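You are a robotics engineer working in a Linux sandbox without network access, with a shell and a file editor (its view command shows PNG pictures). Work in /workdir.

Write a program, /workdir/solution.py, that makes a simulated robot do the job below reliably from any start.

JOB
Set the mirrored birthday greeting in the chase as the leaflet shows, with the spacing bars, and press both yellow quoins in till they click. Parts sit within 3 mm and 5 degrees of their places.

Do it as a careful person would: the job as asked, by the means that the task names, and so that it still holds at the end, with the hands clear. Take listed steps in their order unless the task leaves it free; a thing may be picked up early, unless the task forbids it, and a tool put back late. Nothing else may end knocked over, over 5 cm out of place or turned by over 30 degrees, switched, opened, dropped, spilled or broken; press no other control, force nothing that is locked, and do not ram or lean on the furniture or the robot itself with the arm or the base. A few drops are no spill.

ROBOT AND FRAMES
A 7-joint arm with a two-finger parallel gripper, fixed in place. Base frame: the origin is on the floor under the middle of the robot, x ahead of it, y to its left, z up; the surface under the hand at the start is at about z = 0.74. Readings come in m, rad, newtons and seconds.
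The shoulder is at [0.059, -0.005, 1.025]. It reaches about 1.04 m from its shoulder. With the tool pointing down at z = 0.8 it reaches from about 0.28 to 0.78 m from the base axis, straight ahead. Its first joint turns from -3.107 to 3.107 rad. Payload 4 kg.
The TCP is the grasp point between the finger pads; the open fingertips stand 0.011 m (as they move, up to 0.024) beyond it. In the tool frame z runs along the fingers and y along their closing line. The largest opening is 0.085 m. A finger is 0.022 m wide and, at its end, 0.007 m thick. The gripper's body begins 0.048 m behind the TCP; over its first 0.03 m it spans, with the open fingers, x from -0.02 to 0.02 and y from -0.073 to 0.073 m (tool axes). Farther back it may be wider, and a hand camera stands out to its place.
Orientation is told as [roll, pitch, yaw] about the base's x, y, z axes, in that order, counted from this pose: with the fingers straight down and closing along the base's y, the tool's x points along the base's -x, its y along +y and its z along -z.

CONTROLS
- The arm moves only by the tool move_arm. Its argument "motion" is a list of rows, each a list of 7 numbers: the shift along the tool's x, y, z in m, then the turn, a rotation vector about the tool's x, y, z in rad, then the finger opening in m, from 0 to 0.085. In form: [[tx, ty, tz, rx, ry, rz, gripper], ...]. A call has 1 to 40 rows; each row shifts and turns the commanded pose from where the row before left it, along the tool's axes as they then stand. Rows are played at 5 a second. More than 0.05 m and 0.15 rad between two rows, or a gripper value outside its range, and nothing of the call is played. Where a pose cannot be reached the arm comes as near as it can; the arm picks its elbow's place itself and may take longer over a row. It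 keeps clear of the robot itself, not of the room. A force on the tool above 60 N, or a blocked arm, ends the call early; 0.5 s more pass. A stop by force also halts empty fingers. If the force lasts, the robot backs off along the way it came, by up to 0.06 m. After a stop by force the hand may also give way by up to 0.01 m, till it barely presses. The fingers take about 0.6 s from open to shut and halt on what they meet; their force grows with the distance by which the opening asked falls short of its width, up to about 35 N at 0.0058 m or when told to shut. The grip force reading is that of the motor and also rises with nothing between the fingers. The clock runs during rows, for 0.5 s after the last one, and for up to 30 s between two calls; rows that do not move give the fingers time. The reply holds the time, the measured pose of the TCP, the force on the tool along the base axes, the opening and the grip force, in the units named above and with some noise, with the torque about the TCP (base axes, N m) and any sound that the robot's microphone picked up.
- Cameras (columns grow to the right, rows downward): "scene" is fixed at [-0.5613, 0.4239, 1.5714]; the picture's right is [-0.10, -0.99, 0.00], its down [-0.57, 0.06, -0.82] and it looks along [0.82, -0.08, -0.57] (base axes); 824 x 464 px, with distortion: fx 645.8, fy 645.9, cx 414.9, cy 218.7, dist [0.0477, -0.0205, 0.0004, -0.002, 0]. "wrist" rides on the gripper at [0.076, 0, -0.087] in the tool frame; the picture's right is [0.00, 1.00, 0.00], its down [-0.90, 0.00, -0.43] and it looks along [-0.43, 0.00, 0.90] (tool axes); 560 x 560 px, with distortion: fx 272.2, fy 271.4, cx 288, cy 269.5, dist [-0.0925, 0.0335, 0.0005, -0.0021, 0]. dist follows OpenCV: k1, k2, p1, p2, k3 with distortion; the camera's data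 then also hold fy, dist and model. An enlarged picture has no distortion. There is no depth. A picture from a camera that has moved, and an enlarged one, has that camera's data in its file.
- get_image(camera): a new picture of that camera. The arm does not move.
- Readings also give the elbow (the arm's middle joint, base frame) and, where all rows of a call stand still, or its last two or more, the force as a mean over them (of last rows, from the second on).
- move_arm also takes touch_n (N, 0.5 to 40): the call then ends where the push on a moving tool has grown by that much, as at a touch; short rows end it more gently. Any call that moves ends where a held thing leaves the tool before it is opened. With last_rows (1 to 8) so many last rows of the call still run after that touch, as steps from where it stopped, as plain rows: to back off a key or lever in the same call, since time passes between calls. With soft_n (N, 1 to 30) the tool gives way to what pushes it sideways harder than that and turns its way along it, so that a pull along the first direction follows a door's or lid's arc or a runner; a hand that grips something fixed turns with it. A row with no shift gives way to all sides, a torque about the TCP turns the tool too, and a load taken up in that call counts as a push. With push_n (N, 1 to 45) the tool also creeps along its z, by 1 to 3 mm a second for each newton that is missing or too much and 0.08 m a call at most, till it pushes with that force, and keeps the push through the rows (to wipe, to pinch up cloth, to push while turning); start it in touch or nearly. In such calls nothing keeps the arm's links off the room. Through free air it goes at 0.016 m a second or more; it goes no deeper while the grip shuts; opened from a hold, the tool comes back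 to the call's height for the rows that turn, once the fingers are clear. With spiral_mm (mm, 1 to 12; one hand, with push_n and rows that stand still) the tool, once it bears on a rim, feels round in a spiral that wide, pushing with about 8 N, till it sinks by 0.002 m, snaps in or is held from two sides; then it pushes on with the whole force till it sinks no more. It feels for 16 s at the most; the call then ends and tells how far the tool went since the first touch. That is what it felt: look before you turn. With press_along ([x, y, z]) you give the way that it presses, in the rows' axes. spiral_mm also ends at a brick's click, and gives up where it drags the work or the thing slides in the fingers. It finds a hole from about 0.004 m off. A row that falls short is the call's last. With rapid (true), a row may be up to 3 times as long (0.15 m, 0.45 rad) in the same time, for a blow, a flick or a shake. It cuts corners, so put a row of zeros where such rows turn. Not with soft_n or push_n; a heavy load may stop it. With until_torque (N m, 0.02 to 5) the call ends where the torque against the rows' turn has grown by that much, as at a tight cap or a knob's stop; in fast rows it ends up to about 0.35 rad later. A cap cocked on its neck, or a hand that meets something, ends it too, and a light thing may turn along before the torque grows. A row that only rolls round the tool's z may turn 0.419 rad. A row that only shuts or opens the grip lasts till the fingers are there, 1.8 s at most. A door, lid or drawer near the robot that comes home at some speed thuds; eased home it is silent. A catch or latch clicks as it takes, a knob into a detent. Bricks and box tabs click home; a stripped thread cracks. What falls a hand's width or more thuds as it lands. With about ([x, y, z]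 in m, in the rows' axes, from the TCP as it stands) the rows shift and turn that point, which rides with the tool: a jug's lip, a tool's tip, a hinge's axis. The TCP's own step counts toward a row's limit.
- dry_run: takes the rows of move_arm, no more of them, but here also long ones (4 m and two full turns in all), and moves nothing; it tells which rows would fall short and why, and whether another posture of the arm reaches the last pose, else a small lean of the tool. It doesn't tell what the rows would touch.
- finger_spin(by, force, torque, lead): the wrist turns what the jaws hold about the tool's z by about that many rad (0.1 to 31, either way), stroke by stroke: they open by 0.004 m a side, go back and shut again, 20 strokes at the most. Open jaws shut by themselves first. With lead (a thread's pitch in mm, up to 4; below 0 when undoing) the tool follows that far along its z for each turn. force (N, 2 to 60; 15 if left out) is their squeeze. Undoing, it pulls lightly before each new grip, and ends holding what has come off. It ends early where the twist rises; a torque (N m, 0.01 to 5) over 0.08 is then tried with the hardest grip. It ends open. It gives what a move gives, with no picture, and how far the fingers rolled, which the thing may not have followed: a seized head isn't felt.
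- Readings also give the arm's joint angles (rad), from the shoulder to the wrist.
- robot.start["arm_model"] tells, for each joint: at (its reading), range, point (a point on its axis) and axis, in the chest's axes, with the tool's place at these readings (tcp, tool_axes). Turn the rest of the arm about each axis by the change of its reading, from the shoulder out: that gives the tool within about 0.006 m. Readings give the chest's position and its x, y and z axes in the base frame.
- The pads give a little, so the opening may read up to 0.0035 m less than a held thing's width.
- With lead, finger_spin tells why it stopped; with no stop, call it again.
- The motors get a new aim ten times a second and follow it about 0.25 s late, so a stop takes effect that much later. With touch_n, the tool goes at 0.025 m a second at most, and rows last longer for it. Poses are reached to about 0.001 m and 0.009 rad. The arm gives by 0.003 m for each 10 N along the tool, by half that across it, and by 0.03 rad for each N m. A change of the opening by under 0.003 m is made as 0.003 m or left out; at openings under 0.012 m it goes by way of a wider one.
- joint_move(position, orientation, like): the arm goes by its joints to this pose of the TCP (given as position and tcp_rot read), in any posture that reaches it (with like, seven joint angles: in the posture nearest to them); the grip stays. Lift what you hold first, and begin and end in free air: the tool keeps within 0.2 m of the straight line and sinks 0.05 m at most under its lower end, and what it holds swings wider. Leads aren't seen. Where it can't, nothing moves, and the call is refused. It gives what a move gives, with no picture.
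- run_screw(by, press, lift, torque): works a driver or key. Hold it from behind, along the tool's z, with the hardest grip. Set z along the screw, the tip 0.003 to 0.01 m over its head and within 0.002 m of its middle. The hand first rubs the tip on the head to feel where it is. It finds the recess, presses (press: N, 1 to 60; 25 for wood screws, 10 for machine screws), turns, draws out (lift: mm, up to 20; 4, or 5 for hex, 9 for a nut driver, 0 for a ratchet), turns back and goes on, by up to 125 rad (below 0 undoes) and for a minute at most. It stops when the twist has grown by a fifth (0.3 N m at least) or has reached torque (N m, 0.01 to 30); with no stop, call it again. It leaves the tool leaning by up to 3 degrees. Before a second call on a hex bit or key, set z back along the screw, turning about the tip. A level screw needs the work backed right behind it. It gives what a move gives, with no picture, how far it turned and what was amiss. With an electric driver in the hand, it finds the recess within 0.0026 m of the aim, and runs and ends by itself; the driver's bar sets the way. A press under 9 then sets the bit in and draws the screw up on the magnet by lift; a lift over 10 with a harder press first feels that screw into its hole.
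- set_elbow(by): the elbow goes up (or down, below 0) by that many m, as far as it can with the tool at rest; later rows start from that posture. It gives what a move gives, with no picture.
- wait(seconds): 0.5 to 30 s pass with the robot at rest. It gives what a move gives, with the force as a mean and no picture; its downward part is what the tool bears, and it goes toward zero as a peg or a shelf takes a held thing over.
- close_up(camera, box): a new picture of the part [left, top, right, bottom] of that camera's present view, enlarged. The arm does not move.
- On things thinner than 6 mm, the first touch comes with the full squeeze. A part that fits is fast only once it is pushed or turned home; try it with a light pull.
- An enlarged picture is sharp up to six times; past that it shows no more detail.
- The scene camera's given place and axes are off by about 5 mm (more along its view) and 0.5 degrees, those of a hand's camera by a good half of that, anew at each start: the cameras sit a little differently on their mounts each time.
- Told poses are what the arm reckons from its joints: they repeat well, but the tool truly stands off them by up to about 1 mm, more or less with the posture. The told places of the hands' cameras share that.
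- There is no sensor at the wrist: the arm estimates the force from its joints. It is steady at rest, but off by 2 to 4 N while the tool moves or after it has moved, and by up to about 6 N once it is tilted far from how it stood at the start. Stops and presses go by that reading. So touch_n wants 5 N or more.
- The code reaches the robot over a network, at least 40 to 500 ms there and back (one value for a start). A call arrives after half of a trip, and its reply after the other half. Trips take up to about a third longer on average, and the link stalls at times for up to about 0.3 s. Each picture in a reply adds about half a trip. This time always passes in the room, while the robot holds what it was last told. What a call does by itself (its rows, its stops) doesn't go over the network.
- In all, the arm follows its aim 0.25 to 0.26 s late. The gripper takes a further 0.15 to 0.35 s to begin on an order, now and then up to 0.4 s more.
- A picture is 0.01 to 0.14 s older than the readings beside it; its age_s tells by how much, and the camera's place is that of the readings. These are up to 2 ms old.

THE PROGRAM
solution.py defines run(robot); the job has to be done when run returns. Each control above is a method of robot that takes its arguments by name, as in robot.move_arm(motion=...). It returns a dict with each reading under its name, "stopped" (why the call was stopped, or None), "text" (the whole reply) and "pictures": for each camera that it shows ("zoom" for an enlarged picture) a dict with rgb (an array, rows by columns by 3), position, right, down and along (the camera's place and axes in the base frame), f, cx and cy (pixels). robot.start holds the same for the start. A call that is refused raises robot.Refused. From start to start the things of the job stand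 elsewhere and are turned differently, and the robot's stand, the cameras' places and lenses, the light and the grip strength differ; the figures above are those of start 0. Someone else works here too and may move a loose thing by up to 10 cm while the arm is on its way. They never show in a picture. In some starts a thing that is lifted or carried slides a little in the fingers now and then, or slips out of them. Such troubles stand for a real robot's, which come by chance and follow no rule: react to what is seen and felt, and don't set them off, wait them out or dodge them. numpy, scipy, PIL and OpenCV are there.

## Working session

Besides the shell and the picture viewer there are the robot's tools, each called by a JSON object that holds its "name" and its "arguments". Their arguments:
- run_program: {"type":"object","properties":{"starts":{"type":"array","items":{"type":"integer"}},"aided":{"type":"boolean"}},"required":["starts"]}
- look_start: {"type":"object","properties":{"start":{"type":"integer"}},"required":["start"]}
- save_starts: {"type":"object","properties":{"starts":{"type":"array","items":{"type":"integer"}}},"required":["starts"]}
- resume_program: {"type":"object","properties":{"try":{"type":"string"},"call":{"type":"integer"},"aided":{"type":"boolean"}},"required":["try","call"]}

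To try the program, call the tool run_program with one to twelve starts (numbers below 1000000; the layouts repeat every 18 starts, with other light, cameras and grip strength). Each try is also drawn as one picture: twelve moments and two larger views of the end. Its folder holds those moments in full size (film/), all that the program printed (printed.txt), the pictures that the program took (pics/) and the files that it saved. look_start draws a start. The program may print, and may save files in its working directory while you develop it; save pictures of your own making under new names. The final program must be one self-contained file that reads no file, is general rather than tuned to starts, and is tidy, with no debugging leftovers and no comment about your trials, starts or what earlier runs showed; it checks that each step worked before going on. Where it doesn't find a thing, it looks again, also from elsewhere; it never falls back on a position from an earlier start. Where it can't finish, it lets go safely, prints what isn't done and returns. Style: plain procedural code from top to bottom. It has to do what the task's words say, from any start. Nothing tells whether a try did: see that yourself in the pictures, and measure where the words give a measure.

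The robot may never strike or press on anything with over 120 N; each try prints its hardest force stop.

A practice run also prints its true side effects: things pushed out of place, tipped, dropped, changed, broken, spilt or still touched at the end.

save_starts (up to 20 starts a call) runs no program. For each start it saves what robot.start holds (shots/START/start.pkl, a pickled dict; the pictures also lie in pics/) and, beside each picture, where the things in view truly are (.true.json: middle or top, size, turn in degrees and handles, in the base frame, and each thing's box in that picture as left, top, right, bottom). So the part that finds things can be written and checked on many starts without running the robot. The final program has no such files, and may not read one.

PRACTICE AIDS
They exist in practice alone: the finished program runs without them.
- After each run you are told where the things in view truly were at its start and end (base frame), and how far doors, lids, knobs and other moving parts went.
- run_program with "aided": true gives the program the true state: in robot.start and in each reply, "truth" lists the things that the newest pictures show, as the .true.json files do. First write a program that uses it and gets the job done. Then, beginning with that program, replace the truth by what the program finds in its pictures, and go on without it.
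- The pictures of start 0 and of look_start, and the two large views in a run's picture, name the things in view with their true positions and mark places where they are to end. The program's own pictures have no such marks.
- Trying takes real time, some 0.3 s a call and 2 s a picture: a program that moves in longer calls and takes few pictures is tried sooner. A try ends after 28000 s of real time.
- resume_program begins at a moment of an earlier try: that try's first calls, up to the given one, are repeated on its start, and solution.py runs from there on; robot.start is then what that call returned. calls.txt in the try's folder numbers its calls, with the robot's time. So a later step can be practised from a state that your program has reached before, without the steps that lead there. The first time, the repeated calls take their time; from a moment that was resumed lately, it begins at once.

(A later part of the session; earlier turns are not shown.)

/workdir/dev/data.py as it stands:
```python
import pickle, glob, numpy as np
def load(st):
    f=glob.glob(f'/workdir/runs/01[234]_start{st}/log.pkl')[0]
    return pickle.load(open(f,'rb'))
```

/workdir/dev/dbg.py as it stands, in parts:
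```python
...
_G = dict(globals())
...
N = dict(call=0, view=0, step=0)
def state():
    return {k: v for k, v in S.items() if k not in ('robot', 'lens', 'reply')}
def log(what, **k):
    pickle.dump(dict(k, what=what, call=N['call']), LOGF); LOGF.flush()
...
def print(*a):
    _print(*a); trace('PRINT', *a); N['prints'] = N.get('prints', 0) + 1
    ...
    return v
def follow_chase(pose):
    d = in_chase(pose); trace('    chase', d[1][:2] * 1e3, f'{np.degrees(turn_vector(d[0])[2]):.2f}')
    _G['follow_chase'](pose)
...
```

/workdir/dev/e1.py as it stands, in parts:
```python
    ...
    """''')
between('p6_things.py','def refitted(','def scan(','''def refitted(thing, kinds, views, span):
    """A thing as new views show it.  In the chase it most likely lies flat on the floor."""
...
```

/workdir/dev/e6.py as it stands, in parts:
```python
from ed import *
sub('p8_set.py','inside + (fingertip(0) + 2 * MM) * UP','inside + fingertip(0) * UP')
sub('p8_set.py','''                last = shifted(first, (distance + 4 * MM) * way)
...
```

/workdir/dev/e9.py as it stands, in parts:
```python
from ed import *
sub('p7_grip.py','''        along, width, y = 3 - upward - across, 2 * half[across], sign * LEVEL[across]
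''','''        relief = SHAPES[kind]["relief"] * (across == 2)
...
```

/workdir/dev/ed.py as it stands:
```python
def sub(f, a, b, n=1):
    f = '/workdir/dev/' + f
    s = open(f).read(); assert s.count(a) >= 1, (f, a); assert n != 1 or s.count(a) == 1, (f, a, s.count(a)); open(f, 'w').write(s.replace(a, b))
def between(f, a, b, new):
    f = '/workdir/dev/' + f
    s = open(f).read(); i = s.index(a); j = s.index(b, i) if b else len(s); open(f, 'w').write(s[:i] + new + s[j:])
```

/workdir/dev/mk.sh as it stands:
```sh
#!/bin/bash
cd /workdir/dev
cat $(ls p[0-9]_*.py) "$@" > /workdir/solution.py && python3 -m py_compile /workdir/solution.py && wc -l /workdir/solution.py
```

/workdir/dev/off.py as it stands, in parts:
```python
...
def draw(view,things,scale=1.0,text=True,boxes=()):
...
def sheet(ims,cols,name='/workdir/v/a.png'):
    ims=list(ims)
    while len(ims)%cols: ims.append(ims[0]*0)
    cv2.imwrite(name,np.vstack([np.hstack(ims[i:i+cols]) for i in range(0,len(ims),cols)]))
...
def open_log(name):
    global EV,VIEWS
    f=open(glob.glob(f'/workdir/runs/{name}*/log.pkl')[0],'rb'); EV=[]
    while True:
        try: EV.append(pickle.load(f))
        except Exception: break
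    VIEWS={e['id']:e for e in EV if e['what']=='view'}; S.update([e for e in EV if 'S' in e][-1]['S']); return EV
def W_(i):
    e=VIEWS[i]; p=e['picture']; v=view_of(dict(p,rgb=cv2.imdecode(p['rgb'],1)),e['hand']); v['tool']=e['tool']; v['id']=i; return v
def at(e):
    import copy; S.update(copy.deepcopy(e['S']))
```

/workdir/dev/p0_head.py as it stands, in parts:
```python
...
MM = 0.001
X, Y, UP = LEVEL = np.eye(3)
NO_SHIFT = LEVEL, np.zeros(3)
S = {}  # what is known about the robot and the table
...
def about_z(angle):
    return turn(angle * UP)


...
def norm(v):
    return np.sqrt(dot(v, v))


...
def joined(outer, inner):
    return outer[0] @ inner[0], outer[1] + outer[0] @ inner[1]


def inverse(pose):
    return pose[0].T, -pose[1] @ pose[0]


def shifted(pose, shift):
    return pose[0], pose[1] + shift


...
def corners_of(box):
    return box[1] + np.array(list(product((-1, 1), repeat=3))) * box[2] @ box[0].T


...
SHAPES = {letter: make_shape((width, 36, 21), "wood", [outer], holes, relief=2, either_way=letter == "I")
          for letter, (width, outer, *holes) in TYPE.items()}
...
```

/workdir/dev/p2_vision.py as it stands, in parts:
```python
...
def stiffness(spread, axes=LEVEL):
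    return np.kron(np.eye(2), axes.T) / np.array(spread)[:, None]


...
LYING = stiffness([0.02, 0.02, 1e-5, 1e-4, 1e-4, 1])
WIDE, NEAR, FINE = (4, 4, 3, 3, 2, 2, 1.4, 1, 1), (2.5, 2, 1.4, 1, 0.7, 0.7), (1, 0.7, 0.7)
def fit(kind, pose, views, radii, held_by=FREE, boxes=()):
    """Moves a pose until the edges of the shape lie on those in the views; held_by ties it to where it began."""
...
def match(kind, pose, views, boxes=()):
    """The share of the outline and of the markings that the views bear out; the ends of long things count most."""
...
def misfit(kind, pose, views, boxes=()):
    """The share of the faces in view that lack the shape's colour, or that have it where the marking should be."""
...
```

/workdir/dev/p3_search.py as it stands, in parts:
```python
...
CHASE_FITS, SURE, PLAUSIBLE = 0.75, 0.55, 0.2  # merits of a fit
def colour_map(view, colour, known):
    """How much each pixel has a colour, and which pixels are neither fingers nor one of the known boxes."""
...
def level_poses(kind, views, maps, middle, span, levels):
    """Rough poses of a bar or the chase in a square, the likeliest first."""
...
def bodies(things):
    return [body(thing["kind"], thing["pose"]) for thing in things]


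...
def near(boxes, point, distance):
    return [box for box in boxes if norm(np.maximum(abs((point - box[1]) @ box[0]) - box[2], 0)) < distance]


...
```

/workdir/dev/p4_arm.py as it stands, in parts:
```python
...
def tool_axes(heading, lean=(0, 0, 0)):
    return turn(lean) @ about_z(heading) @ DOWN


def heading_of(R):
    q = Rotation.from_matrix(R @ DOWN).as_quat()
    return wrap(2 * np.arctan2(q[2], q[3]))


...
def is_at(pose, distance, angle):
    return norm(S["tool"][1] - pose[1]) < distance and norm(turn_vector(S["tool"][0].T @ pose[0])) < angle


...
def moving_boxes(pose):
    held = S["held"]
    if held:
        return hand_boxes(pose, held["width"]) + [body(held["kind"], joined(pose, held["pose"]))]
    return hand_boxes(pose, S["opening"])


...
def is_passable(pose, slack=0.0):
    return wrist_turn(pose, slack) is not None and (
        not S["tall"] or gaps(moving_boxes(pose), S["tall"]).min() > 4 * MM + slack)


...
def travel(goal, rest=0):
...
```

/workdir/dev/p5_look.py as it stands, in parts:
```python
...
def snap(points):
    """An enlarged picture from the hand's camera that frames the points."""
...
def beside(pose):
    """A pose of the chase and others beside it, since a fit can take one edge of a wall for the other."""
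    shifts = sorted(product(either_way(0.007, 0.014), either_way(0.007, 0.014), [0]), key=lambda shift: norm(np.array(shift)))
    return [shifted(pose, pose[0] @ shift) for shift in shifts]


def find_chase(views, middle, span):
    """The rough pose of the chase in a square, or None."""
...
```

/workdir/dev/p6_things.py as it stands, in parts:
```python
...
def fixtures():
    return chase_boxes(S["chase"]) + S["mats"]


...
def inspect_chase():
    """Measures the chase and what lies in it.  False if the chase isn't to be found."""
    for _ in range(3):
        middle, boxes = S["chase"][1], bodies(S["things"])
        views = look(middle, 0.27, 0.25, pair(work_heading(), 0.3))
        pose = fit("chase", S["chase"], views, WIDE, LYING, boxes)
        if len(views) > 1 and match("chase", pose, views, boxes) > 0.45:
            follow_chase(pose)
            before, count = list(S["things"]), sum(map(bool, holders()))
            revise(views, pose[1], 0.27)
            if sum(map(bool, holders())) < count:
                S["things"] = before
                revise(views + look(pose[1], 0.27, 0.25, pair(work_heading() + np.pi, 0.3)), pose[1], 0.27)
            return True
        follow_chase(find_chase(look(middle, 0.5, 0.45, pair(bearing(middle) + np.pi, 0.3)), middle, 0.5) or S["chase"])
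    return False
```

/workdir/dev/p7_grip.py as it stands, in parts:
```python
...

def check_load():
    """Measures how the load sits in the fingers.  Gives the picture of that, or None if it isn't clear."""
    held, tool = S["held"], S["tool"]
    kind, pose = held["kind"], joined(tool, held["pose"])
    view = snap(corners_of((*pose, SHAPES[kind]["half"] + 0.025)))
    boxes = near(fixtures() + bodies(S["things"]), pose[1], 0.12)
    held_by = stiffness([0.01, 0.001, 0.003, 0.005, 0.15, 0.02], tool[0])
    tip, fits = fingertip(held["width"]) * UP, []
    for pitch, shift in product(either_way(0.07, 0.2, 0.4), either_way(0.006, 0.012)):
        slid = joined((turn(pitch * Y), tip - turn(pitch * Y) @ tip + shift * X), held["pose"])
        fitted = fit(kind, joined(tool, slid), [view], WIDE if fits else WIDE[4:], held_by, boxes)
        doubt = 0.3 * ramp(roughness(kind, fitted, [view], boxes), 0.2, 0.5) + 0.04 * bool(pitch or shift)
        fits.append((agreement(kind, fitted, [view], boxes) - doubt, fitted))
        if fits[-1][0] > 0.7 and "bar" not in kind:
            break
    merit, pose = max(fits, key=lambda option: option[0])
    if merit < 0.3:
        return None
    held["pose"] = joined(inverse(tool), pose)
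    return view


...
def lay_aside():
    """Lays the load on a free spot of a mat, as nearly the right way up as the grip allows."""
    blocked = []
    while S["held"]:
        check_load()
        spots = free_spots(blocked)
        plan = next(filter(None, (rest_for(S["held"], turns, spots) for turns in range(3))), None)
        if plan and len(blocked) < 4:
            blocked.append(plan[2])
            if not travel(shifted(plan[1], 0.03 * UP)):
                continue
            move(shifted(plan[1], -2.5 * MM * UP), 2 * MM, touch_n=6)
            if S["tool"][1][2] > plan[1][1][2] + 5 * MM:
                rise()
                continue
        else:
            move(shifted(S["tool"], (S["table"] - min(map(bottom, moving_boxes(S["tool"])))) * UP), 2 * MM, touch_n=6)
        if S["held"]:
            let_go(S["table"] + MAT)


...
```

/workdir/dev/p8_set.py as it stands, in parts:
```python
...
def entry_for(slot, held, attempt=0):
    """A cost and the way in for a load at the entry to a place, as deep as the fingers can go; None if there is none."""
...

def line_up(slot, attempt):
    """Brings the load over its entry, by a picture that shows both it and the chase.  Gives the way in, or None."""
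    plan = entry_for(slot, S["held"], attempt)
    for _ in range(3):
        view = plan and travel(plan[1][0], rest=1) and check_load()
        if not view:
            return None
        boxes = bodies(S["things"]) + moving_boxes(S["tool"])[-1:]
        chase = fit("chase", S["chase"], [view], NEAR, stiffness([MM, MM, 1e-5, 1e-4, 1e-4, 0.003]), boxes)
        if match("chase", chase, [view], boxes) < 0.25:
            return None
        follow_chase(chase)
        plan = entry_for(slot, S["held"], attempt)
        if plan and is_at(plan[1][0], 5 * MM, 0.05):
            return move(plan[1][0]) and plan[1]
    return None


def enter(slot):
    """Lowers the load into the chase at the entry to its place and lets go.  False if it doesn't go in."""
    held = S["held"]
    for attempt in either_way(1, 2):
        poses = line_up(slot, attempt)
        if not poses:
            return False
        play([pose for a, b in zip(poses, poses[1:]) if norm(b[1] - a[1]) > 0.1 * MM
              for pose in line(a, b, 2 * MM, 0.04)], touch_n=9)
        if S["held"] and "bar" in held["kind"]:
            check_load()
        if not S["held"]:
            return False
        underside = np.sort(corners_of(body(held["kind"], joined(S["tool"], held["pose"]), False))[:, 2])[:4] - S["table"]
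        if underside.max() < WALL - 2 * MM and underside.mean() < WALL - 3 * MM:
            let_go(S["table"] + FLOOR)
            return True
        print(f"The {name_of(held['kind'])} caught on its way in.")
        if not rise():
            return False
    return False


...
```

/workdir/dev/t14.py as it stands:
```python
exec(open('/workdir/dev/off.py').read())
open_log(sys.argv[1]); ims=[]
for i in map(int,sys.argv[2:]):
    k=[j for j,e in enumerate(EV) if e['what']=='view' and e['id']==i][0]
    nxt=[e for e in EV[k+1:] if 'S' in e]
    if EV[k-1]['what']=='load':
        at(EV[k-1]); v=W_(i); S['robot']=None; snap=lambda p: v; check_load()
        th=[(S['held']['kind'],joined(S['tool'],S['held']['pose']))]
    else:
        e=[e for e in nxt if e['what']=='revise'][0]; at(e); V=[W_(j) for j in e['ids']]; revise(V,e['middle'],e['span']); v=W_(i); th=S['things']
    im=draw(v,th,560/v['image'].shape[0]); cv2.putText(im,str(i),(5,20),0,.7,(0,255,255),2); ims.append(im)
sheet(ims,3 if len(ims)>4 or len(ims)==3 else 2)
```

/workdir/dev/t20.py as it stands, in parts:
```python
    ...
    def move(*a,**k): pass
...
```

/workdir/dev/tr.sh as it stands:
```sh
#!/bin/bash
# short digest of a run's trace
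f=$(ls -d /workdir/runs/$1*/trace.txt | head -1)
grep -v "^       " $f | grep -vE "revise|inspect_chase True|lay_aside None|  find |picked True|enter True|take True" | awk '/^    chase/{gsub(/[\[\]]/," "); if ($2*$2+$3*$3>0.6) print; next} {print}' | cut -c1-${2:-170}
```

```bash
cd /workdir/dev; cat > e10.py <<'EOF'
from ed import *
between('p7_grip.py','def check_load():','    held_by = stiffness([0.01, 0.001','''def load_view():
    kind, pose = S["held"]["kind"], joined(S["tool"], S["held"]["pose"])
    return snap(corners_of((*pose, SHAPES[kind]["half"] + 0.025)))


def check_load(view):
    """Measures how the load sits in the fingers.  False if the picture doesn't show it clearly."""
    held, tool = S["held"], S["tool"]
    kind, pose = held["kind"], joined(tool, held["pose"])
    boxes = near(fixtures() + bodies(S["things"]), pose[1], 0.12)
''')
sub('p7_grip.py','''    if merit < 0.3:
        return None
    held["pose"] = joined(inverse(tool), pose)
    return view
''','''    if merit > 0.3:
        held["pose"] = joined(inverse(tool), pose)
    return merit > 0.3


def check_load_turned():
    """The same with the hand turned, for when glare washes out the load's colour."""
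    R, point = S["tool"]
    turned = [(tool_axes(heading_of(R) + spin), point + 0.02 * UP) for spin in (1.0, -1.0)]
    return any(S["held"] and is_passable(pose, 0.008) and travel(pose, rest=1) and check_load(load_view()) for pose in turned)
''')
sub('p7_grip.py','''    while S["held"]:
        check_load()
''','''    while S["held"]:
        check_load(load_view())
''')
sub('p8_set.py','''            check_load()
''','''            check_load(load_view())
''')
between('p8_set.py','def line_up(','def enter(','''def line_up(slot, attempt):
    """Brings the load over its entry, by a picture that shows both it and the chase.  Gives the way in, or None."""
    plan, measured = entry_for(slot, S["held"], attempt), False
    for _ in range(3):
        if not plan or not travel(plan[1][0], rest=1):
            return None
        view, boxes = load_view(), bodies(S["things"]) + moving_boxes(S["tool"])[-1:]
        measured = check_load(view) or measured or check_load_turned()
        chase = fit("chase", S["chase"], [view], NEAR, stiffness([MM, MM, 1e-5, 1e-4, 1e-4, 0.003]), boxes)
        if not measured or match("chase", chase, [view], boxes) < 0.3:
            return None
        follow_chase(chase)
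        plan = entry_for(slot, S["held"], attempt)
        if plan and is_at(plan[1][0], 5 * MM, 0.05):
            return move(plan[1][0]) and plan[1]
    return None


''')
between('p6_things.py','''        pose = fit("chase", S["chase"], views, WIDE, LYING, boxes)
''','''            follow_chase(pose)
            before''','''        fits = (fit("chase", start, views, WIDE, LYING, boxes) for start in beside(S["chase"]))
        pose = len(views) > 1 and next((pose for pose in fits if match("chase", pose, views, boxes) > CHASE_FITS), None)
        if pose:
''')
sub('dbg.py','''def check_load():
    log('load', S=state(), id=N['view']); before = S['held']['pose']
    v = _G['check_load']()''','''def check_load(view):
    log('load', S=state(), id=view['id']); before = S['held']['pose']
    v = _G['check_load'](view)''')
sub('t14.py','''    if EV[k-1]['what']=='load':
        at(EV[k-1]); v=W_(i); S['robot']=None; snap=lambda p: v; check_load()''','''    L=[e for e in EV if e['what']=='load' and e['id']==i]
    if L:
        at(L[0]); v=W_(i); check_load(v)''')
EOF
python3 e10.py; grep -n "def inspect_chase" -A22 p6_things.py
cat > t27.py <<'EOF'
exec(open('/workdir/dev/off.py').read())
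# belief off by some cm: does the multi-start find the filled chase again, and find_chase too?
for run in sys.argv[1:]:
    open_log(run); R=[e for e in EV if e['what']=='revise' and abs(e['span']-.27)<1e-6 and len(e['ids'])==2]
    out=[];F=[];lo=[]
    for e in R[::4]:
        at(e); V=[W_(i) for i in e['ids']]; C=S['chase']; lo.append(match('chase',C,V,bodies(S['things'])))
        f=find_chase(V,C[1],.4); F.append(round(norm(f[1]-C[1])*1e3+180*(f[0][0]@C[0][0]<0)) if f else -1)
        for d in ([.014,0,0],[-.014,.003,0],[0,.014,0],[.01,-.014,0]):
            at(e); follow_chase(shifted(C,C[0]@d)); boxes=bodies(S['things'])
            fits = (fit("chase", start, V, WIDE, LYING, boxes) for start in beside(S["chase"]))
            p=next((p for p in fits if match("chase", p, V, boxes) > CHASE_FITS), None)
            out.append(round(norm(p[1]-C[1])*1e3) if p else -1)
    print(run,round(min(lo),2),out,F)
EOF
python3 t27.py 028_start54 028_start61 023_start39 023_start47 024_start39
```

```text
133:def inspect_chase():
134-    """Measures the chase and what lies in it.  False if the chase isn't to be found."""
135-    for _ in range(3):
136-        middle, boxes = S["chase"][1], bodies(S["things"])
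137-        views = look(middle, 0.27, 0.25, pair(work_heading(), 0.3))
138-        fits = (fit("chase", start, views, WIDE, LYING, boxes) for start in beside(S["chase"]))
139-        pose = len(views) > 1 and next((pose for pose in fits if match("chase", pose, views, boxes) > CHASE_FITS), None)
140-        if pose:
141-            follow_chase(pose)
142-            before, count = list(S["things"]), sum(map(bool, holders()))
143-            revise(views, pose[1], 0.27)
144-            if sum(map(bool, holders())) < count:
145-                S["things"] = before
146-                revise(views + look(pose[1], 0.27, 0.25, pair(work_heading() + np.pi, 0.3)), pose[1], 0.27)
147-            return True
148-        follow_chase(find_chase(look(middle, 0.5, 0.45, pair(bearing(middle) + np.pi, 0.3)), middle, 0.5) or S["chase"])
149-    return False
028_start54 0.92 [0, 0, 0, 0, 0, 0, 0, 0, 0, 0, 0, 0, 0, 0, 0, 0, 0, 0, 0, 0, 0, 0, 0, 0, 0, 0, 0, 0, 0, 0, 0, 0] [0, 0, 0, 0, 0, 0, 0, 0]
028_start61 0.89 [0, 0, 0, 0, 0, 0, 0, 0, 0, 0, 0, 0, 0, 0, 0, 0, 0, 0, 0, 0, 0, 0, 0, 0, 0, 0, 0, 0, 0, 0, 0, 0, 0, 0, 0, 0, 0, 0, 0, 0, 0, 0, 0, 0, 0, 0, 0, 0, 0, 0, 0, 0, 0, 0, 0, 0, 0, 0, 0, 0] [0, 0, 0, 0, 0, 0, 0, 0, 0, 0, 0, 0, 0, 0, 0]
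023_start39 0.9 [0, 0, 0, 0, 0, 0, 0, 0, 0, 0, 0, 0, 0, 0, 0, 0, 0, 0, 0, 0, 0, 0, 0, 0, 0, 0, 0, 0, 0, 0, 0, 0, 0, 0, 0, 0, 0, 0, 0, 0, 0, 0, 0, 0, 0, 0, 0, 0] [0, 0, 0, 0, 0, 0, 0, 0, 0, 0, 0, 0]
023_start47 0.89 [0, 0, 0, 0, 0, 0, 0, 0, 0, 0, 0, 0, 0, 0, 0, 0, 0, 0, 0, 0, 0, 0, 0, 0, 0, 0, 0, 0, 0, 0, 0, 0, 0, 0, 0, 0, 0, 0, 0, 0, 0, 0, 0, 0] [0, 0, 0, 0, 0, 0, 0, 0, 0, 0, 0]
024_start39 0.88 [0, 0, 0, 0, 0, 0, 0, 0] [0, 0]
```

```bash
cd /workdir/dev; python3 - <<'EOF'
from ed import *
sub('p8_set.py','''False
    for _ in range(3):
        if not plan''','''False
    for _ in range(4):
        if not plan''')
EOF
./mk.sh dbg.py
```

```text
1859 /workdir/solution.py
```

{"name": "run_program", "arguments": {"starts": [72,79,83,76,77,71]}}

```text
start 72: the program ran to its end; ended at 2157 s after 912 calls; force stops 0; side effects: none; picture: runs/029_start72/film.png
truly, at the start (base frame, m): steel chase middle [0.548, 0.291, 0.75], turned -151.0 degrees; star block middle [0.733, -0.144, 0.752], turned 148.0 degrees; letter h block middle [0.305, 0.55, 0.761], turned -32.0 degrees; letter a block middle [0.257, 0.374, 0.757], turned 6.0 degrees; letter p block middle [0.217, 0.527, 0.761], turned 13.0 degrees; letter p block middle [0.616, 0.016, 0.757], turned -176.0 degrees; letter y block middle [0.346, 0.439, 0.761], turned 148.0 degrees; star block middle [0.435, 0.407, 0.761], turned -79.0 degrees; letter b block middle [0.414, 0.486, 0.761], turned -25.0 degrees; letter i block middle [0.185, 0.426, 0.746], turned 41.0 degrees; letter r block middle [0.775, -0.07, 0.758], turned 3.0 degrees; letter t block middle [0.292, 0.46, 0.761], turned -66.0 degrees; letter h block middle [0.366, 0.62, 0.761], turned 60.0 degrees; letter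 d block middle [0.825, 0.005, 0.761], turned 51.0 degrees; letter a block middle [0.4, 0.54, 0.761], turned 140.0 degrees; letter y block middle [0.499, 0.509, 0.757], turned 175.0 degrees
truly, at the end (base frame, m): steel chase middle [0.548, 0.291, 0.75], turned -151.0 degrees; star block middle [0.624, 0.289, 0.758], turned -151.0 degrees; letter h block middle [0.535, 0.294, 0.758], turned -151.0 degrees; letter a block middle [0.579, 0.319, 0.758], turned -151.0 degrees; letter p block middle [0.561, 0.253, 0.758], turned -151.0 degrees; letter p block middle [0.579, 0.264, 0.758], turned -151.0 degrees; letter y block middle [0.6, 0.275, 0.758], turned -151.0 degrees; star block middle [0.494, 0.216, 0.758], turned -151.0 degrees; letter b block middle [0.467, 0.255, 0.758], turned -151.0 degrees; letter i block middle [0.482, 0.264, 0.758], turned 29.0 degrees; letter r block middle [0.497, 0.272, 0.758], turned -151.0 degrees; letter t block middle [0.516, 0.283, 0.758], turned -151.0 degrees; letter h block middle [0.518, 0.229, 0.758], turned -151.0 degrees; letter d block middle [0.557, 0.306, 0.758], turned -151.0 degrees; letter a block middle [0.54, 0.241, 0.758], turned -151.0 degrees; letter y block middle [0.602, 0.332, 0.758], turned -150.0 degrees
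The grip on the letter H missed.
The silver bar slipped out of the fingers.
The silver bar slipped out of the fingers.
The forme is set and both quoins have clicked.
steps 53 calls 912 views 238 cpu 108

start 79: the program ran to its end; ended at 1948 s after 976 calls; force stops 0; side effects: none; picture: runs/029_start79/film.png
truly, at the start (base frame, m): steel chase middle [0.492, -0.071, 0.75], turned -91.0 degrees; star block middle [0.344, -0.522, 0.752], turned -85.0 degrees; letter h block middle [0.504, 0.226, 0.761], turned -96.0 degrees; letter a block middle [0.402, 0.293, 0.761], turned -88.0 degrees; letter p block middle [0.576, 0.216, 0.761], turned -78.0 degrees; letter p block middle [0.306, -0.329, 0.752], turned 88.0 degrees; letter y block middle [0.573, 0.163, 0.761], turned -30.0 degrees; star block middle [0.506, 0.122, 0.761], turned -157.0 degrees; letter b block middle [0.568, 0.099, 0.761], turned -51.0 degrees; letter i block middle [0.484, 0.279, 0.761], turned -171.0 degrees; letter r block middle [0.314, -0.439, 0.752], turned -124.0 degrees; letter t block middle [0.55, 0.299, 0.761], turned 10.0 degrees; letter h block middle [0.629, 0.302, 0.752], turned -2.0 degrees; letter d block middle [0.41, -0.259, 0.761], turned -58.0 degrees; letter a block middle [0.434, 0.112, 0.761], turned 146.0 degrees; letter y block middle [0.45, 0.174, 0.761], turned 147.0 degrees
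truly, at the end (base frame, m): steel chase middle [0.492, -0.071, 0.75], turned -91.0 degrees; star block middle [0.53, -0.155, 0.758], turned -91.0 degrees; letter h block middle [0.531, -0.128, 0.758], turned -91.0 degrees; letter a block middle [0.531, -0.102, 0.758], turned -91.0 degrees; letter p block middle [0.531, -0.078, 0.758], turned -91.0 degrees; letter p block middle [0.532, -0.057, 0.758], turned -91.0 degrees; letter y block middle [0.532, -0.034, 0.758], turned -91.0 degrees; star block middle [0.533, -0.006, 0.758], turned -91.0 degrees; letter b block middle [0.482, -0.158, 0.758], turned -91.0 degrees; letter i block middle [0.482, -0.141, 0.758], turned 89.0 degrees; letter r block middle [0.483, -0.124, 0.758], turned -91.0 degrees; letter t block middle [0.483, -0.102, 0.758], turned -91.0 degrees; letter h block middle [0.483, -0.08, 0.758], turned -91.0 degrees; letter d block middle [0.484, -0.056, 0.758], turned -91.0 degrees; letter a block middle [0.484, -0.03, 0.758], turned -91.0 degrees; letter y block middle [0.485, -0.003, 0.758], turned -91.0 degrees
The grip on the letter B missed.
The quoin slipped out of the fingers.
The quoin slipped out of the fingers.
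The forme is set and both quoins have clicked.
steps 60 calls 976 views 268 cpu 107

start 83: the program ran to its end; ended at 1778 s after 757 calls; force stops 0; side effects: none; picture: runs/029_start83/film.png
truly, at the start (base frame, m): steel chase middle [0.543, 0.301, 0.75], turned -43.0 degrees; star block middle [0.796, 0.021, 0.761], turned 107.0 degrees; letter h block middle [0.281, 0.539, 0.761], turned -74.0 degrees; letter a block middle [0.237, 0.506, 0.761], turned 55.0 degrees; letter p block middle [0.376, 0.397, 0.761], turned 33.0 degrees; letter p block middle [0.678, -0.082, 0.752], turned -60.0 degrees; letter y block middle [0.303, 0.407, 0.761], turned -48.0 degrees; star block middle [0.47, 0.443, 0.761], turned -29.0 degrees; letter b block middle [0.436, 0.596, 0.751], turned -51.0 degrees; letter i block middle [0.234, 0.383, 0.752], turned 107.0 degrees; letter r block middle [0.791, -0.07, 0.752], turned -50.0 degrees; letter t block middle [0.177, 0.441, 0.752], turned -93.0 degrees; letter h block middle [0.366, 0.617, 0.761], turned -111.0 degrees; letter d block middle [0.688, 0.223, 0.758], turned -86.0 degrees; letter a block middle [0.346, 0.364, 0.761], turned -44.0 degrees; letter y block middle [0.404, 0.462, 0.761], turned -145.0 degrees
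truly, at the end (base frame, m): steel chase middle [0.543, 0.301, 0.75], turned -43.0 degrees; star block middle [0.631, 0.273, 0.758], turned -43.0 degrees; letter h block middle [0.282, 0.539, 0.761], turned -74.0 degrees; letter a block middle [0.593, 0.309, 0.758], turned -43.0 degrees; letter p block middle [0.56, 0.34, 0.758], turned -43.0 degrees; letter p block middle [0.575, 0.325, 0.758], turned -43.0 degrees; letter y block middle [0.543, 0.356, 0.758], turned -43.0 degrees; star block middle [0.522, 0.375, 0.758], turned -43.0 degrees; letter b block middle [0.377, 0.566, 0.76], turned 163.0 degrees; letter i block middle [0.234, 0.383, 0.752], turned 107.0 degrees; letter r block middle [0.791, -0.07, 0.752], turned -50.0 degrees; letter t block middle [0.177, 0.441, 0.752], turned -93.0 degrees; letter h block middle [0.611, 0.291, 0.758], turned -43.0 degrees; letter d block middle [0.688, 0.223, 0.758], turned -86.0 degrees; letter a block middle [0.346, 0.364, 0.761], turned -44.0 degrees; letter y block middle [0.404, 0.462, 0.761], turned -145.0 degrees
Not done: letter B, letter I, letter R, letter T, letter H, letter D, letter A, letter Y, red bar, silver bar, quoin, quoin.
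steps 33 calls 757 views 219 cpu 68

start 76: the program ran to its end; ended at 1824 s after 869 calls; force stops 0; side effects: none; picture: runs/029_start76/film.png
truly, at the start (base frame, m): steel chase middle [0.571, 0.286, 0.75], turned -135.0 degrees; star block middle [0.738, 0.068, 0.761], turned -9.0 degrees; letter h block middle [0.319, 0.509, 0.761], turned -52.0 degrees; letter a block middle [0.326, 0.597, 0.761], turned -49.0 degrees; letter p block middle [0.381, 0.411, 0.761], turned -112.0 degrees; letter p block middle [0.661, 0.059, 0.761], turned -58.0 degrees; letter y block middle [0.285, 0.397, 0.761], turned -80.0 degrees; star block middle [0.459, 0.436, 0.761], turned 165.0 degrees; letter b block middle [0.347, 0.363, 0.761], turned -164.0 degrees; letter i block middle [0.224, 0.497, 0.761], turned -76.0 degrees; letter r block middle [0.681, 0.01, 0.761], turned 135.0 degrees; letter t block middle [0.262, 0.456, 0.761], turned -41.0 degrees; letter h block middle [0.371, 0.641, 0.758], turned 170.0 degrees; letter d block middle [0.604, 0.101, 0.761], turned 117.0 degrees; letter a block middle [0.18, 0.524, 0.758], turned -109.0 degrees; letter y block middle [0.47, 0.535, 0.758], turned 127.0 degrees
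truly, at the end (base frame, m): steel chase middle [0.571, 0.286, 0.75], turned -135.0 degrees; star block middle [0.54, 0.199, 0.758], turned -135.0 degrees; letter h block middle [0.56, 0.218, 0.758], turned -135.0 degrees; letter a block middle [0.578, 0.236, 0.758], turned -135.0 degrees; letter p block middle [0.609, 0.268, 0.758], turned -135.0 degrees; letter p block middle [0.594, 0.253, 0.758], turned -135.0 degrees; letter y block middle [0.626, 0.284, 0.758], turned -135.0 degrees; star block middle [0.646, 0.304, 0.758], turned -135.0 degrees; letter b block middle [0.504, 0.23, 0.758], turned -135.0 degrees; letter i block middle [0.516, 0.242, 0.758], turned -135.0 degrees; letter r block middle [0.528, 0.254, 0.758], turned -135.0 degrees; letter t block middle [0.543, 0.269, 0.758], turned -135.0 degrees; letter h block middle [0.559, 0.285, 0.758], turned -135.0 degrees; letter d block middle [0.576, 0.302, 0.758], turned -135.0 degrees; letter a block middle [0.594, 0.321, 0.758], turned -135.0 degrees; letter y block middle [0.613, 0.339, 0.758], turned -135.0 degrees
The letter H slipped out of the fingers.
The silver bar slipped out of the fingers.
The quoin slipped out of the fingers.
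The forme is set and both quoins have clicked.
steps 56 calls 869 views 226 cpu 87

start 77: the program ran to its end; ended at 83 s after 45 calls; force stops 0; side effects: none; picture: runs/029_start77/film.png
truly, at the start (base frame, m): steel chase middle [0.571, 0.383, 0.75], turned -46.0 degrees; star block middle [0.619, 0.077, 0.756], turned -144.0 degrees; letter h block middle [0.285, 0.569, 0.761], turned 55.0 degrees; letter a block middle [0.216, 0.464, 0.752], turned -139.0 degrees; letter p block middle [0.176, 0.542, 0.761], turned 106.0 degrees; letter p block middle [0.694, 0.105, 0.761], turned 131.0 degrees; letter y block middle [0.409, 0.565, 0.761], turned 104.0 degrees; star block middle [0.438, 0.485, 0.761], turned 173.0 degrees; letter b block middle [0.472, 0.565, 0.761], turned -32.0 degrees; letter i block middle [0.303, 0.49, 0.761], turned 28.0 degrees; letter r block middle [0.834, 0.042, 0.755], turned 175.0 degrees; letter t block middle [0.261, 0.513, 0.761], turned -35.0 degrees; letter h block middle [0.292, 0.683, 0.761], turned -63.0 degrees; letter d block middle [0.603, 0.166, 0.761], turned 171.0 degrees; letter a block middle [0.256, 0.642, 0.761], turned -140.0 degrees; letter y block middle [0.35, 0.51, 0.761], turned 64.0 degrees
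truly, at the end (base frame, m): steel chase middle [0.571, 0.383, 0.75], turned -46.0 degrees; star block middle [0.619, 0.077, 0.756], turned -144.0 degrees; letter h block middle [0.285, 0.569, 0.761], turned 55.0 degrees; letter a block middle [0.216, 0.464, 0.752], turned -139.0 degrees; letter p block middle [0.176, 0.542, 0.761], turned 106.0 degrees; letter p block middle [0.694, 0.105, 0.761], turned 131.0 degrees; letter y block middle [0.409, 0.565, 0.761], turned 104.0 degrees; star block middle [0.438, 0.485, 0.761], turned 173.0 degrees; letter b block middle [0.472, 0.565, 0.761], turned -32.0 degrees; letter i block middle [0.303, 0.49, 0.761], turned 28.0 degrees; letter r block middle [0.834, 0.042, 0.755], turned 175.0 degrees; letter t block middle [0.261, 0.513, 0.761], turned -35.0 degrees; letter h block middle [0.292, 0.683, 0.761], turned -63.0 degrees; letter d block middle [0.603, 0.166, 0.761], turned 171.0 degrees; letter a block middle [0.256, 0.642, 0.761], turned -140.0 degrees; letter y block middle [0.35, 0.51, 0.761], turned 64.0 degrees
Not done: the chase and the mats were not found, so nothing is set.
steps 0 calls 45 views 22 cpu 10

start 71: the program ran to its end; ended at 1849 s after 916 calls; force stops 0; side effects: none; picture: runs/029_start71/film.png
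truly, at the start (base frame, m): steel chase middle [0.5, 0.346, 0.75], turned -45.0 degrees; star block middle [0.596, -0.019, 0.752], turned -6.0 degrees; letter h block middle [0.281, 0.522, 0.761], turned -13.0 degrees; letter a block middle [0.199, 0.417, 0.752], turned -107.0 degrees; letter p block middle [0.38, 0.639, 0.75], turned 59.0 degrees; letter p block middle [0.696, 0.054, 0.761], turned 18.0 degrees; letter y block middle [0.156, 0.513, 0.761], turned -83.0 degrees; star block middle [0.337, 0.412, 0.761], turned 82.0 degrees; letter b block middle [0.436, 0.591, 0.751], turned -79.0 degrees; letter i block middle [0.203, 0.542, 0.761], turned 91.0 degrees; letter r block middle [0.624, 0.098, 0.761], turned -46.0 degrees; letter t block middle [0.247, 0.482, 0.761], turned -150.0 degrees; letter h block middle [0.301, 0.687, 0.761], turned -139.0 degrees; letter d block middle [0.606, 0.211, 0.758], turned -10.0 degrees; letter a block middle [0.477, 0.528, 0.758], turned -25.0 degrees; letter y block middle [0.313, 0.341, 0.758], turned 2.0 degrees
truly, at the end (base frame, m): steel chase middle [0.5, 0.346, 0.75], turned -45.0 degrees; star block middle [0.587, 0.315, 0.758], turned -45.0 degrees; letter h block middle [0.568, 0.334, 0.758], turned -45.0 degrees; letter a block middle [0.55, 0.352, 0.758], turned -45.0 degrees; letter p block middle [0.519, 0.384, 0.758], turned -45.0 degrees; letter p block middle [0.533, 0.369, 0.758], turned -45.0 degrees; letter y block middle [0.502, 0.401, 0.758], turned -45.0 degrees; star block middle [0.482, 0.42, 0.758], turned -45.0 degrees; letter b block middle [0.556, 0.278, 0.758], turned -45.0 degrees; letter i block middle [0.544, 0.29, 0.758], turned 135.0 degrees; letter r block middle [0.532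, 0.303, 0.758], turned -45.0 degrees; letter t block middle [0.517, 0.318, 0.758], turned -45.0 degrees; letter h block middle [0.501, 0.333, 0.758], turned -45.0 degrees; letter d block middle [0.484, 0.351, 0.758], turned -45.0 degrees; letter a block middle [0.465, 0.369, 0.758], turned -45.0 degrees; letter y block middle [0.447, 0.388, 0.758], turned -45.0 degrees
The forme is set and both quoins have clicked.
steps 50 calls 916 views 240 cpu 82
```

View /workdir/runs/029_start72/film.png

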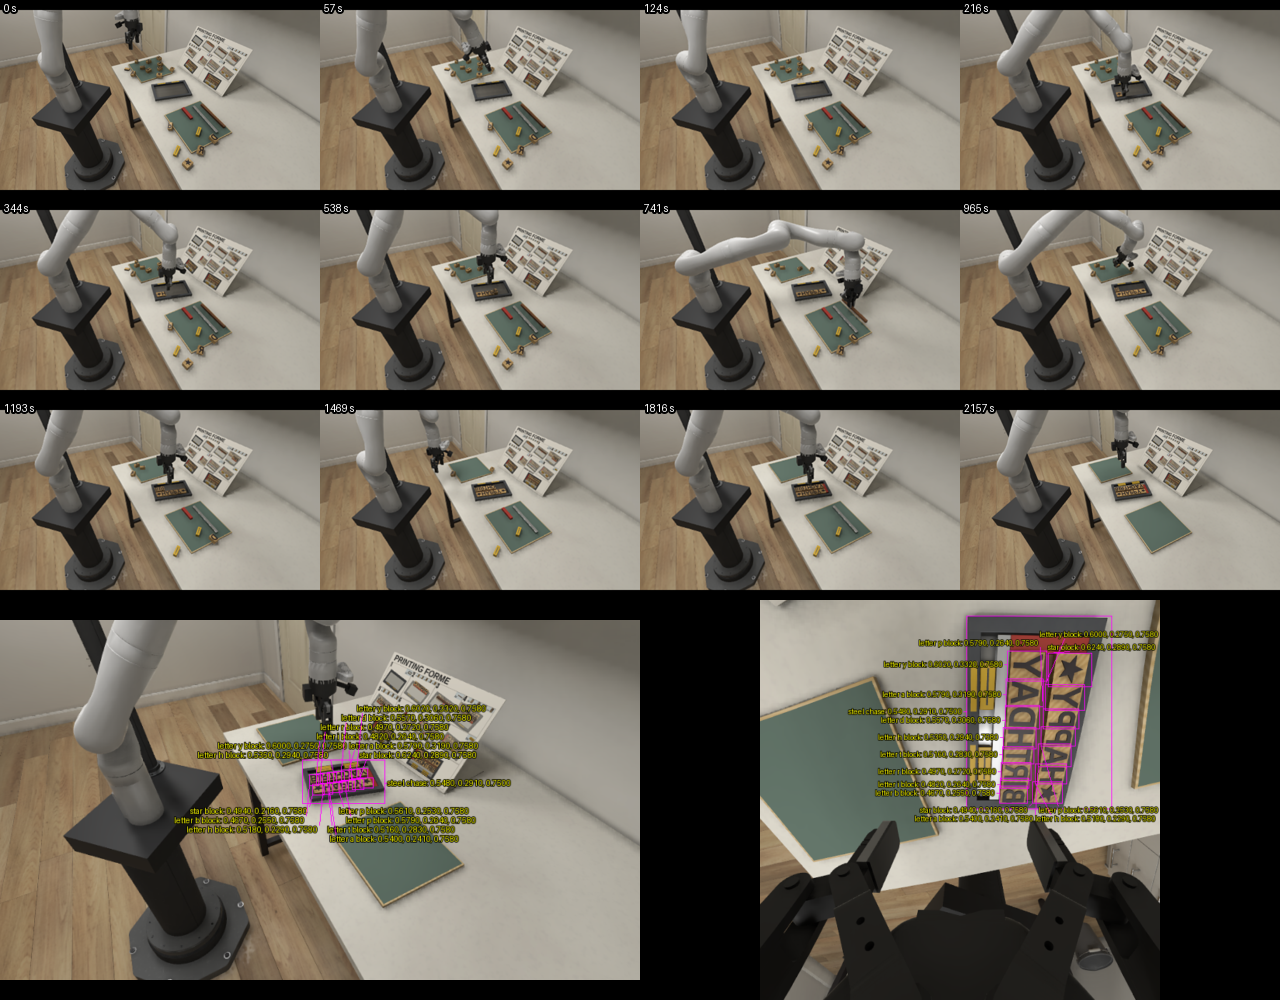

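```bash
cd /workdir/dev; ls /workdir/runs/029_start72 /workdir/runs/029_start72/film; cut -c1-220 /workdir/runs/029_start77/trace.txt | tail -32
```

```text
/workdir/runs/029_start72:
calls.txt
film
film.png
log.pkl
pics
printed.txt
solution.py
trace.txt

/workdir/runs/029_start72/film:
00_0s.png
01_57s.png
02_124s.png
03_216s.png
04_344s.png
05_538s.png
06_741s.png
07_965s.png
08_1193s.png
09_1469s.png
10_1816s.png
11_2157s.png
       1 join 0 t 6.9 p [ 286.8 -353.3 1125.3] F [1.8, 0.7, -1.2] w 0.0853 j [0.12 0.04]  
       2 move 8 t 9.2 p [ 274.6 -333.7 1072.1] F [0.4, -0.5, 4.5] w 0.0853 j [ 0.1  -0.01]  
       4 move 10 t 11.9 p [ 376.2 -240.3 1071.7] F [1.0, -1.0, 0.4] w 0.0853 j [-0.06  0.01]  
       6 move 10 t 14.7 p [ 439.4 -117.6 1072.3] F [2.0, 0.3, 1.6] w 0.0853 j [-0.22  0.03]  
       8 move 10 t 17.4 p [ 455.9   19.3 1072.5] F [0.3, -0.2, 2.8] w 0.0853 j [-0.38  0.05]  
       10 move 10 t 20.2 p [ 425.8  154.7 1072.3] F [0.1, -0.6, 0.0] w 0.0853 j [-0.54  0.06]  
       12 move 10 t 22.9 p [ 350.5  270.4 1072. ] F [0.5, -1.4, -0.6] w 0.0853 j [-0.7  0.1]  
       14 move 10 t 25.7 p [ 239.7  353.2 1072.1] F [1.4, -0.6, -1.5] w 0.0853 j [-0.94  0.14]  
       16 move 10 t 28.4 p [ 108.1  393.5 1072.3] F [0.2, -0.2, 0.4] w 0.0853 j [-1.08  0.19]  
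       18 move 35 t 39.2 p [ 375.5 -240.6 1072.8] F [2.9, -0.5, 1.4] w 0.0853 j [ 0.23 -0.04]  
       20 move 10 t 42.0 p [ 439.3 -116.8 1072.9] F [1.2, 0.0, 1.9] w 0.0853 j [ 0.06 -0.  ]  
       22 move 10 t 44.7 p [ 456.3   19.6 1072.3] F [1.5, 1.0, 1.4] w 0.0853 j [-0.11  0.02]  
       24 move 10 t 47.5 p [ 425.6  154.9 1072.9] F [-0.1, -0.8, 1.3] w 0.0853 j [-0.28  0.04]  
       26 move 10 t 50.2 p [ 351.2  270.5 1073.5] F [0.5, -0.7, 0.0] w 0.0853 j [-0.45  0.04]  
       28 move 10 t 53.0 p [ 239.9  353.9 1073. ] F [1.6, -0.3, -1.6] w 0.0853 j [-0.62  0.08]  
       30 move 10 t 55.7 p [ 107.8  393.8 1073.2] F [2.2, -2.4, -1.0] w 0.0853 j [-0.78  0.11]  
       32 move 35 t 66.0 p [ 377.6 -239.8 1073.1] F [1.1, -1.8, 1.8] w 0.0853 j [ 0.45 -0.06]  
       34 move 10 t 68.7 p [ 439.5 -116.5 1072.8] F [-0.9, -1.0, 1.0] w 0.0853 j [ 0.27 -0.03]  
       36 move 10 t 71.5 p [ 456.6   20.3 1073.2] F [0.1, -1.4, 0.8] w 0.0853 j [ 0.09 -0.02]  
       38 move 10 t 74.2 p [ 426.   154.5 1072.8] F [0.7, 0.0, -0.3] w 0.0853 j [-0.08  0.01]  
       40 move 10 t 76.9 p [ 350.7  270.4 1072.9] F [0.9, -1.2, 0.2] w 0.0853 j [-0.26  0.04]  
       42 move 10 t 79.7 p [ 240.   354.1 1073. ] F [2.6, 1.4, -1.4] w 0.0853 j [-0.44  0.05]  
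       44 move 10 t 82.4 p [ 107.7  393.4 1072.2] F [1.4, -1.3, -1.4] w 0.0853 j [-0.61  0.07]  
PRINT Not done: the chase and the mats were not found, so nothing is set.
PRINT steps 0 calls 45 views 22 cpu 10
```

```bash
cd /workdir/dev; ./tr.sh 029_start83 170 | grep -v "push_for (0, " | awk '/^STEP 1[5-9]/{f=1} f' | head -70
```

```text
STEP 15 call 322 slot 7 brown bar None None cpu 33
  examine bro:0.74 at(808.0,153.0,15.1) y135.9 t1
  pick bro:0.74 at(808.0,153.0,15.1) y135.9 t1 lean 15 w 12 open 30 askew 0 tip [20.  0.  2.]
    load 92 True shift [-0.27 -0.63 -0.22] turn [-0.01 -0.1  -0.15]
    load 93 True shift [-4.85  0.11  0.62] turn [0.   1.48 0.29]
STEP 16 call 343 slot 7 brown bar bro:0.40 in(4.7,-0.7,2.7) y179.7 t3 [ -4.34 -17.17  -0.81] cpu 34
  push_for (0.055, array([-121.8 ,    8.6 ,    9.49]), array([7.6, 0. , 0. ]), -90)
STEP 17 call 355 slot 8 B None None cpu 35
  examine B:0.63 at(378.3,565.0,20.6) y88.1 t90
  pick B:0.63 at(378.3,565.0,20.6) y88.1 t90 lean 45 w 36 open 54 askew 0 tip [-6.  0. -0.]
  enter False
    load 104 True shift [1.45 0.2  0.62] turn [-0.    4.83  0.14]
STEP 18 call 382 slot 8 B None None cpu 37
  examine B:0.69 at(377.4,565.4,20.6) y-60.9 t90
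  pick B:0.69 at(377.4,565.4,20.6) y-60.9 t90 lean 45 w 36 open 54 askew 0 tip [-1.  0. -0.]
  enter False
    load 113 True shift [ 0.83 -0.26  0.48] turn [-0.    3.52  0.03]
STEP 19 call 413 slot 8 B None None cpu 40
  examine B:0.71 at(380.7,564.2,20.6) y-15.2 t90
  pick B:0.71 at(380.7,564.2,20.6) y-15.2 t90 lean 45 w 36 open 54 askew 0 tip [-1.  0. -0.]
  enter False
    load 120 True shift [ 1.32 -0.01  1.09] turn [ 0.01  4.31 -0.13]
STEP 20 call 436 slot 8 B None None cpu 42
  examine B:0.68 at(379.8,564.9,20.6) y-63.7 t90
  pick B:0.68 at(379.8,564.9,20.6) y-63.7 t90 lean 45 w 36 open 54 askew 0 tip [-6.  0. -0.]
  enter False
    load 129 True shift [0.56 0.   0.58] turn [-0.    4.    0.06]
STEP 21 call 465 slot 8 B None None cpu 45
  examine B:0.62 at(377.5,565.5,20.7) y77.1 t90
  pick B:0.62 at(377.5,565.5,20.7) y77.1 t90 lean 45 w 36 open 54 askew 0 tip [-6.  0. -0.]
  enter False
    load 138 True shift [0.45 0.01 0.55] turn [-0.    3.67  0.04]
STEP 22 call 493 slot 8 B None None cpu 47
  examine B:0.69 at(376.8,564.9,20.5) y-115.0 t90
  pick B:0.69 at(376.8,564.9,20.5) y-115.0 t90 lean 45 w 36 open 54 askew 0 tip [-6.  0. -0.]
  enter False
    load 145 True shift [ 1.03 -0.04  0.29] turn [-0.01  3.45  0.19]
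STEP 23 call 516 slot 8 B None None cpu 49
  examine B:0.72 at(376.9,565.4,20.6) y-72.0 t90
  pick B:0.72 at(376.9,565.4,20.6) y-72.0 t90 lean 45 w 36 open 54 askew 0 tip [-6.  0. -0.]
  enter False
    load 152 True shift [-0.58 -0.07  0.45] turn [-0.01  3.51  0.08]
STEP 24 call 540 slot 8 B None None cpu 51
  examine B:0.73 at(377.2,565.1,20.9) y48.1 t90
  pick B:0.73 at(377.2,565.1,20.9) y48.1 t90 lean 45 w 36 open 54 askew 0 tip [-1.  0. -0.]
  enter False
    load 161 True shift [ 0.75 -0.28  0.4 ] turn [-0.    3.93 -0.01]
STEP 25 call 571 slot 8 B None None cpu 52
  examine B:0.74 at(379.5,564.7,20.6) y13.2 t90
  pick B:0.74 at(379.5,564.7,20.6) y13.2 t90 lean 45 w 36 open 54 askew 0 tip [-6.  0. -0.]
  enter False
    load 168 True shift [1.05 0.13 0.72] turn [-0.    4.93  0.06]
STEP 26 call 596 slot 8 B None None cpu 54
  examine B:0.68 at(378.2,565.3,20.9) y132.7 t90
  pick B:0.68 at(378.2,565.3,20.9) y132.7 t90 lean 45 w 36 open 54 askew 0 tip [-1.  0. -0.]
  enter False
    load 177 True shift [ 0.1  -0.1   0.12] turn [-0.01  3.95  0.15]
STEP 27 call 624 slot 8 B None None cpu 57
  examine B:0.65 at(377.9,564.6,20.5) y-132.7 t90
  pick B:0.65 at(377.9,564.6,20.5) y-132.7 t90 lean 45 w 36 open 54 askew 0 tip [-6.  0. -0.]
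  enter False
    load 186 True shift [ 0.3  -0.02  0.24] turn [-0.    2.81  0.04]
STEP 28 call 653 slot 8 B None None cpu 59
  examine B:0.70 at(377.4,565.0,20.4) y-94.5 t90
  pick B:0.70 at(377.4,565.0,20.4) y-94.5 t90 lean 45 w 36 open 54 askew 0 tip [-6.  0. -0.]
  enter False
    load 195 True shift [-0.64 -0.06  0.39] turn [-0.    2.37 -0.01]
STEP 29 call 684 slot 8 B None None cpu 62
  examine B:0.67 at(379.9,564.3,20.8) y-45.5 t90
  pick B:0.67 at(379.9,564.3,20.8) y-45.5 t90 lean 45 w 36 open 54 askew 0 tip [-1.  0. -0.]
```

```bash
cd /workdir/dev; cat > t28.py <<'EOF'
exec(open('/workdir/dev/off.py').read())
open_log(sys.argv[1]); S['mount']=NO_SHIFT; S['table']=.74
V=[W_(i) for i in range(8)]
print(S['white'],[(m[1],m[2]) for m in S['mats']],S['tall'])
mid=np.mean([m[1] for m in S['mats']],axis=0)
maps=[colour_map(v,'grey',[]) for v in V]
for p in level_poses('chase',V,maps,mid,.55,[.74]):
    q=fit('chase',p,V,(8,6,*WIDE),LYING); print(p[1]*1e3,q[1]*1e3,np.degrees(np.arctan2(q[0][1,0],q[0][0,0])),match('chase',q,V), misfit('chase',q,V))
C=(about_z(np.radians(-46)),np.array([.571,.383,.75]))
print([match('chase',C,[v]) for v in V])
sheet([draw(v,[('chase',C)],560/v['image'].shape[0]) for v in V[3:7]],2)
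EOF
python3 t28.py 029_start77
```

```text
[0.05 0.07] [(array([0.74, 0.16, 0.74]), array([0.12, 0.12, 0.  ])), (array([0.33, 0.56, 0.74]), array([0.12, 0.12, 0.  ]))] [(array([[ 0.99, -0.14,  0.  ],
       [ 0.14,  0.99, -0.01],
       [-0.  ,  0.01,  1.  ]]), array([ 0.76, -2.42,  0.67]), array([0.23, 0.17, 0.08]))]
[390.02 525.18 750.  ] [385.22 527.69 750.  ] 49.562684554034874 0.07477324336177402 0.8170028349482406
[390.02 525.18 750.  ] [385.46 528.06 750.  ] -130.0463673479328 0.03888729011569546 0.8152550280977535
[295.52 183.18 750.  ] [292.06 183.09 750.  ] 133.75156789556388 0.0474887995515816 0.5212447892721035
[295.52 183.18 750.  ] [298.08 183.72 750.  ] -44.76590395044557 0.03379182584076691 0.5069937220050904
[550.52 391.68 750.  ] [554.06 391.17 750.  ] 132.53971274381223 0.0851919487252936 0.03293037861321063
[550.52 391.68 750.  ] [554.77 392.55 750.  ] -47.927578725846175 0.07845897020261154 0.03506566757615741
[573.02 367.68 750.  ] [571.96 372.93 750.  ] 132.0391060084401 0.13057913210642239 0.03307006682683166
[573.02 367.68 750.  ] [573.92 374.32 750.  ] -49.44445644662227 0.12549676339591026 0.03340213441732573
[352.52 126.18 750.  ] [351.8  127.34 750.  ] 133.69337017952003 0.038246605071113056 0.5742722799328778
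[352.52 126.18 750.  ] [353.52 128.31 750.  ] -45.31301194655507 0.04217479655901147 0.5660767563919306
[0.0, 0.0, np.float64(0.08708588072601987), np.float64(0.16397235330692972), np.float64(0.03292503599629875), np.float64(0.04965500433064743), np.float64(0.45225372262043606), np.float64(0.38972860884482474)]
```

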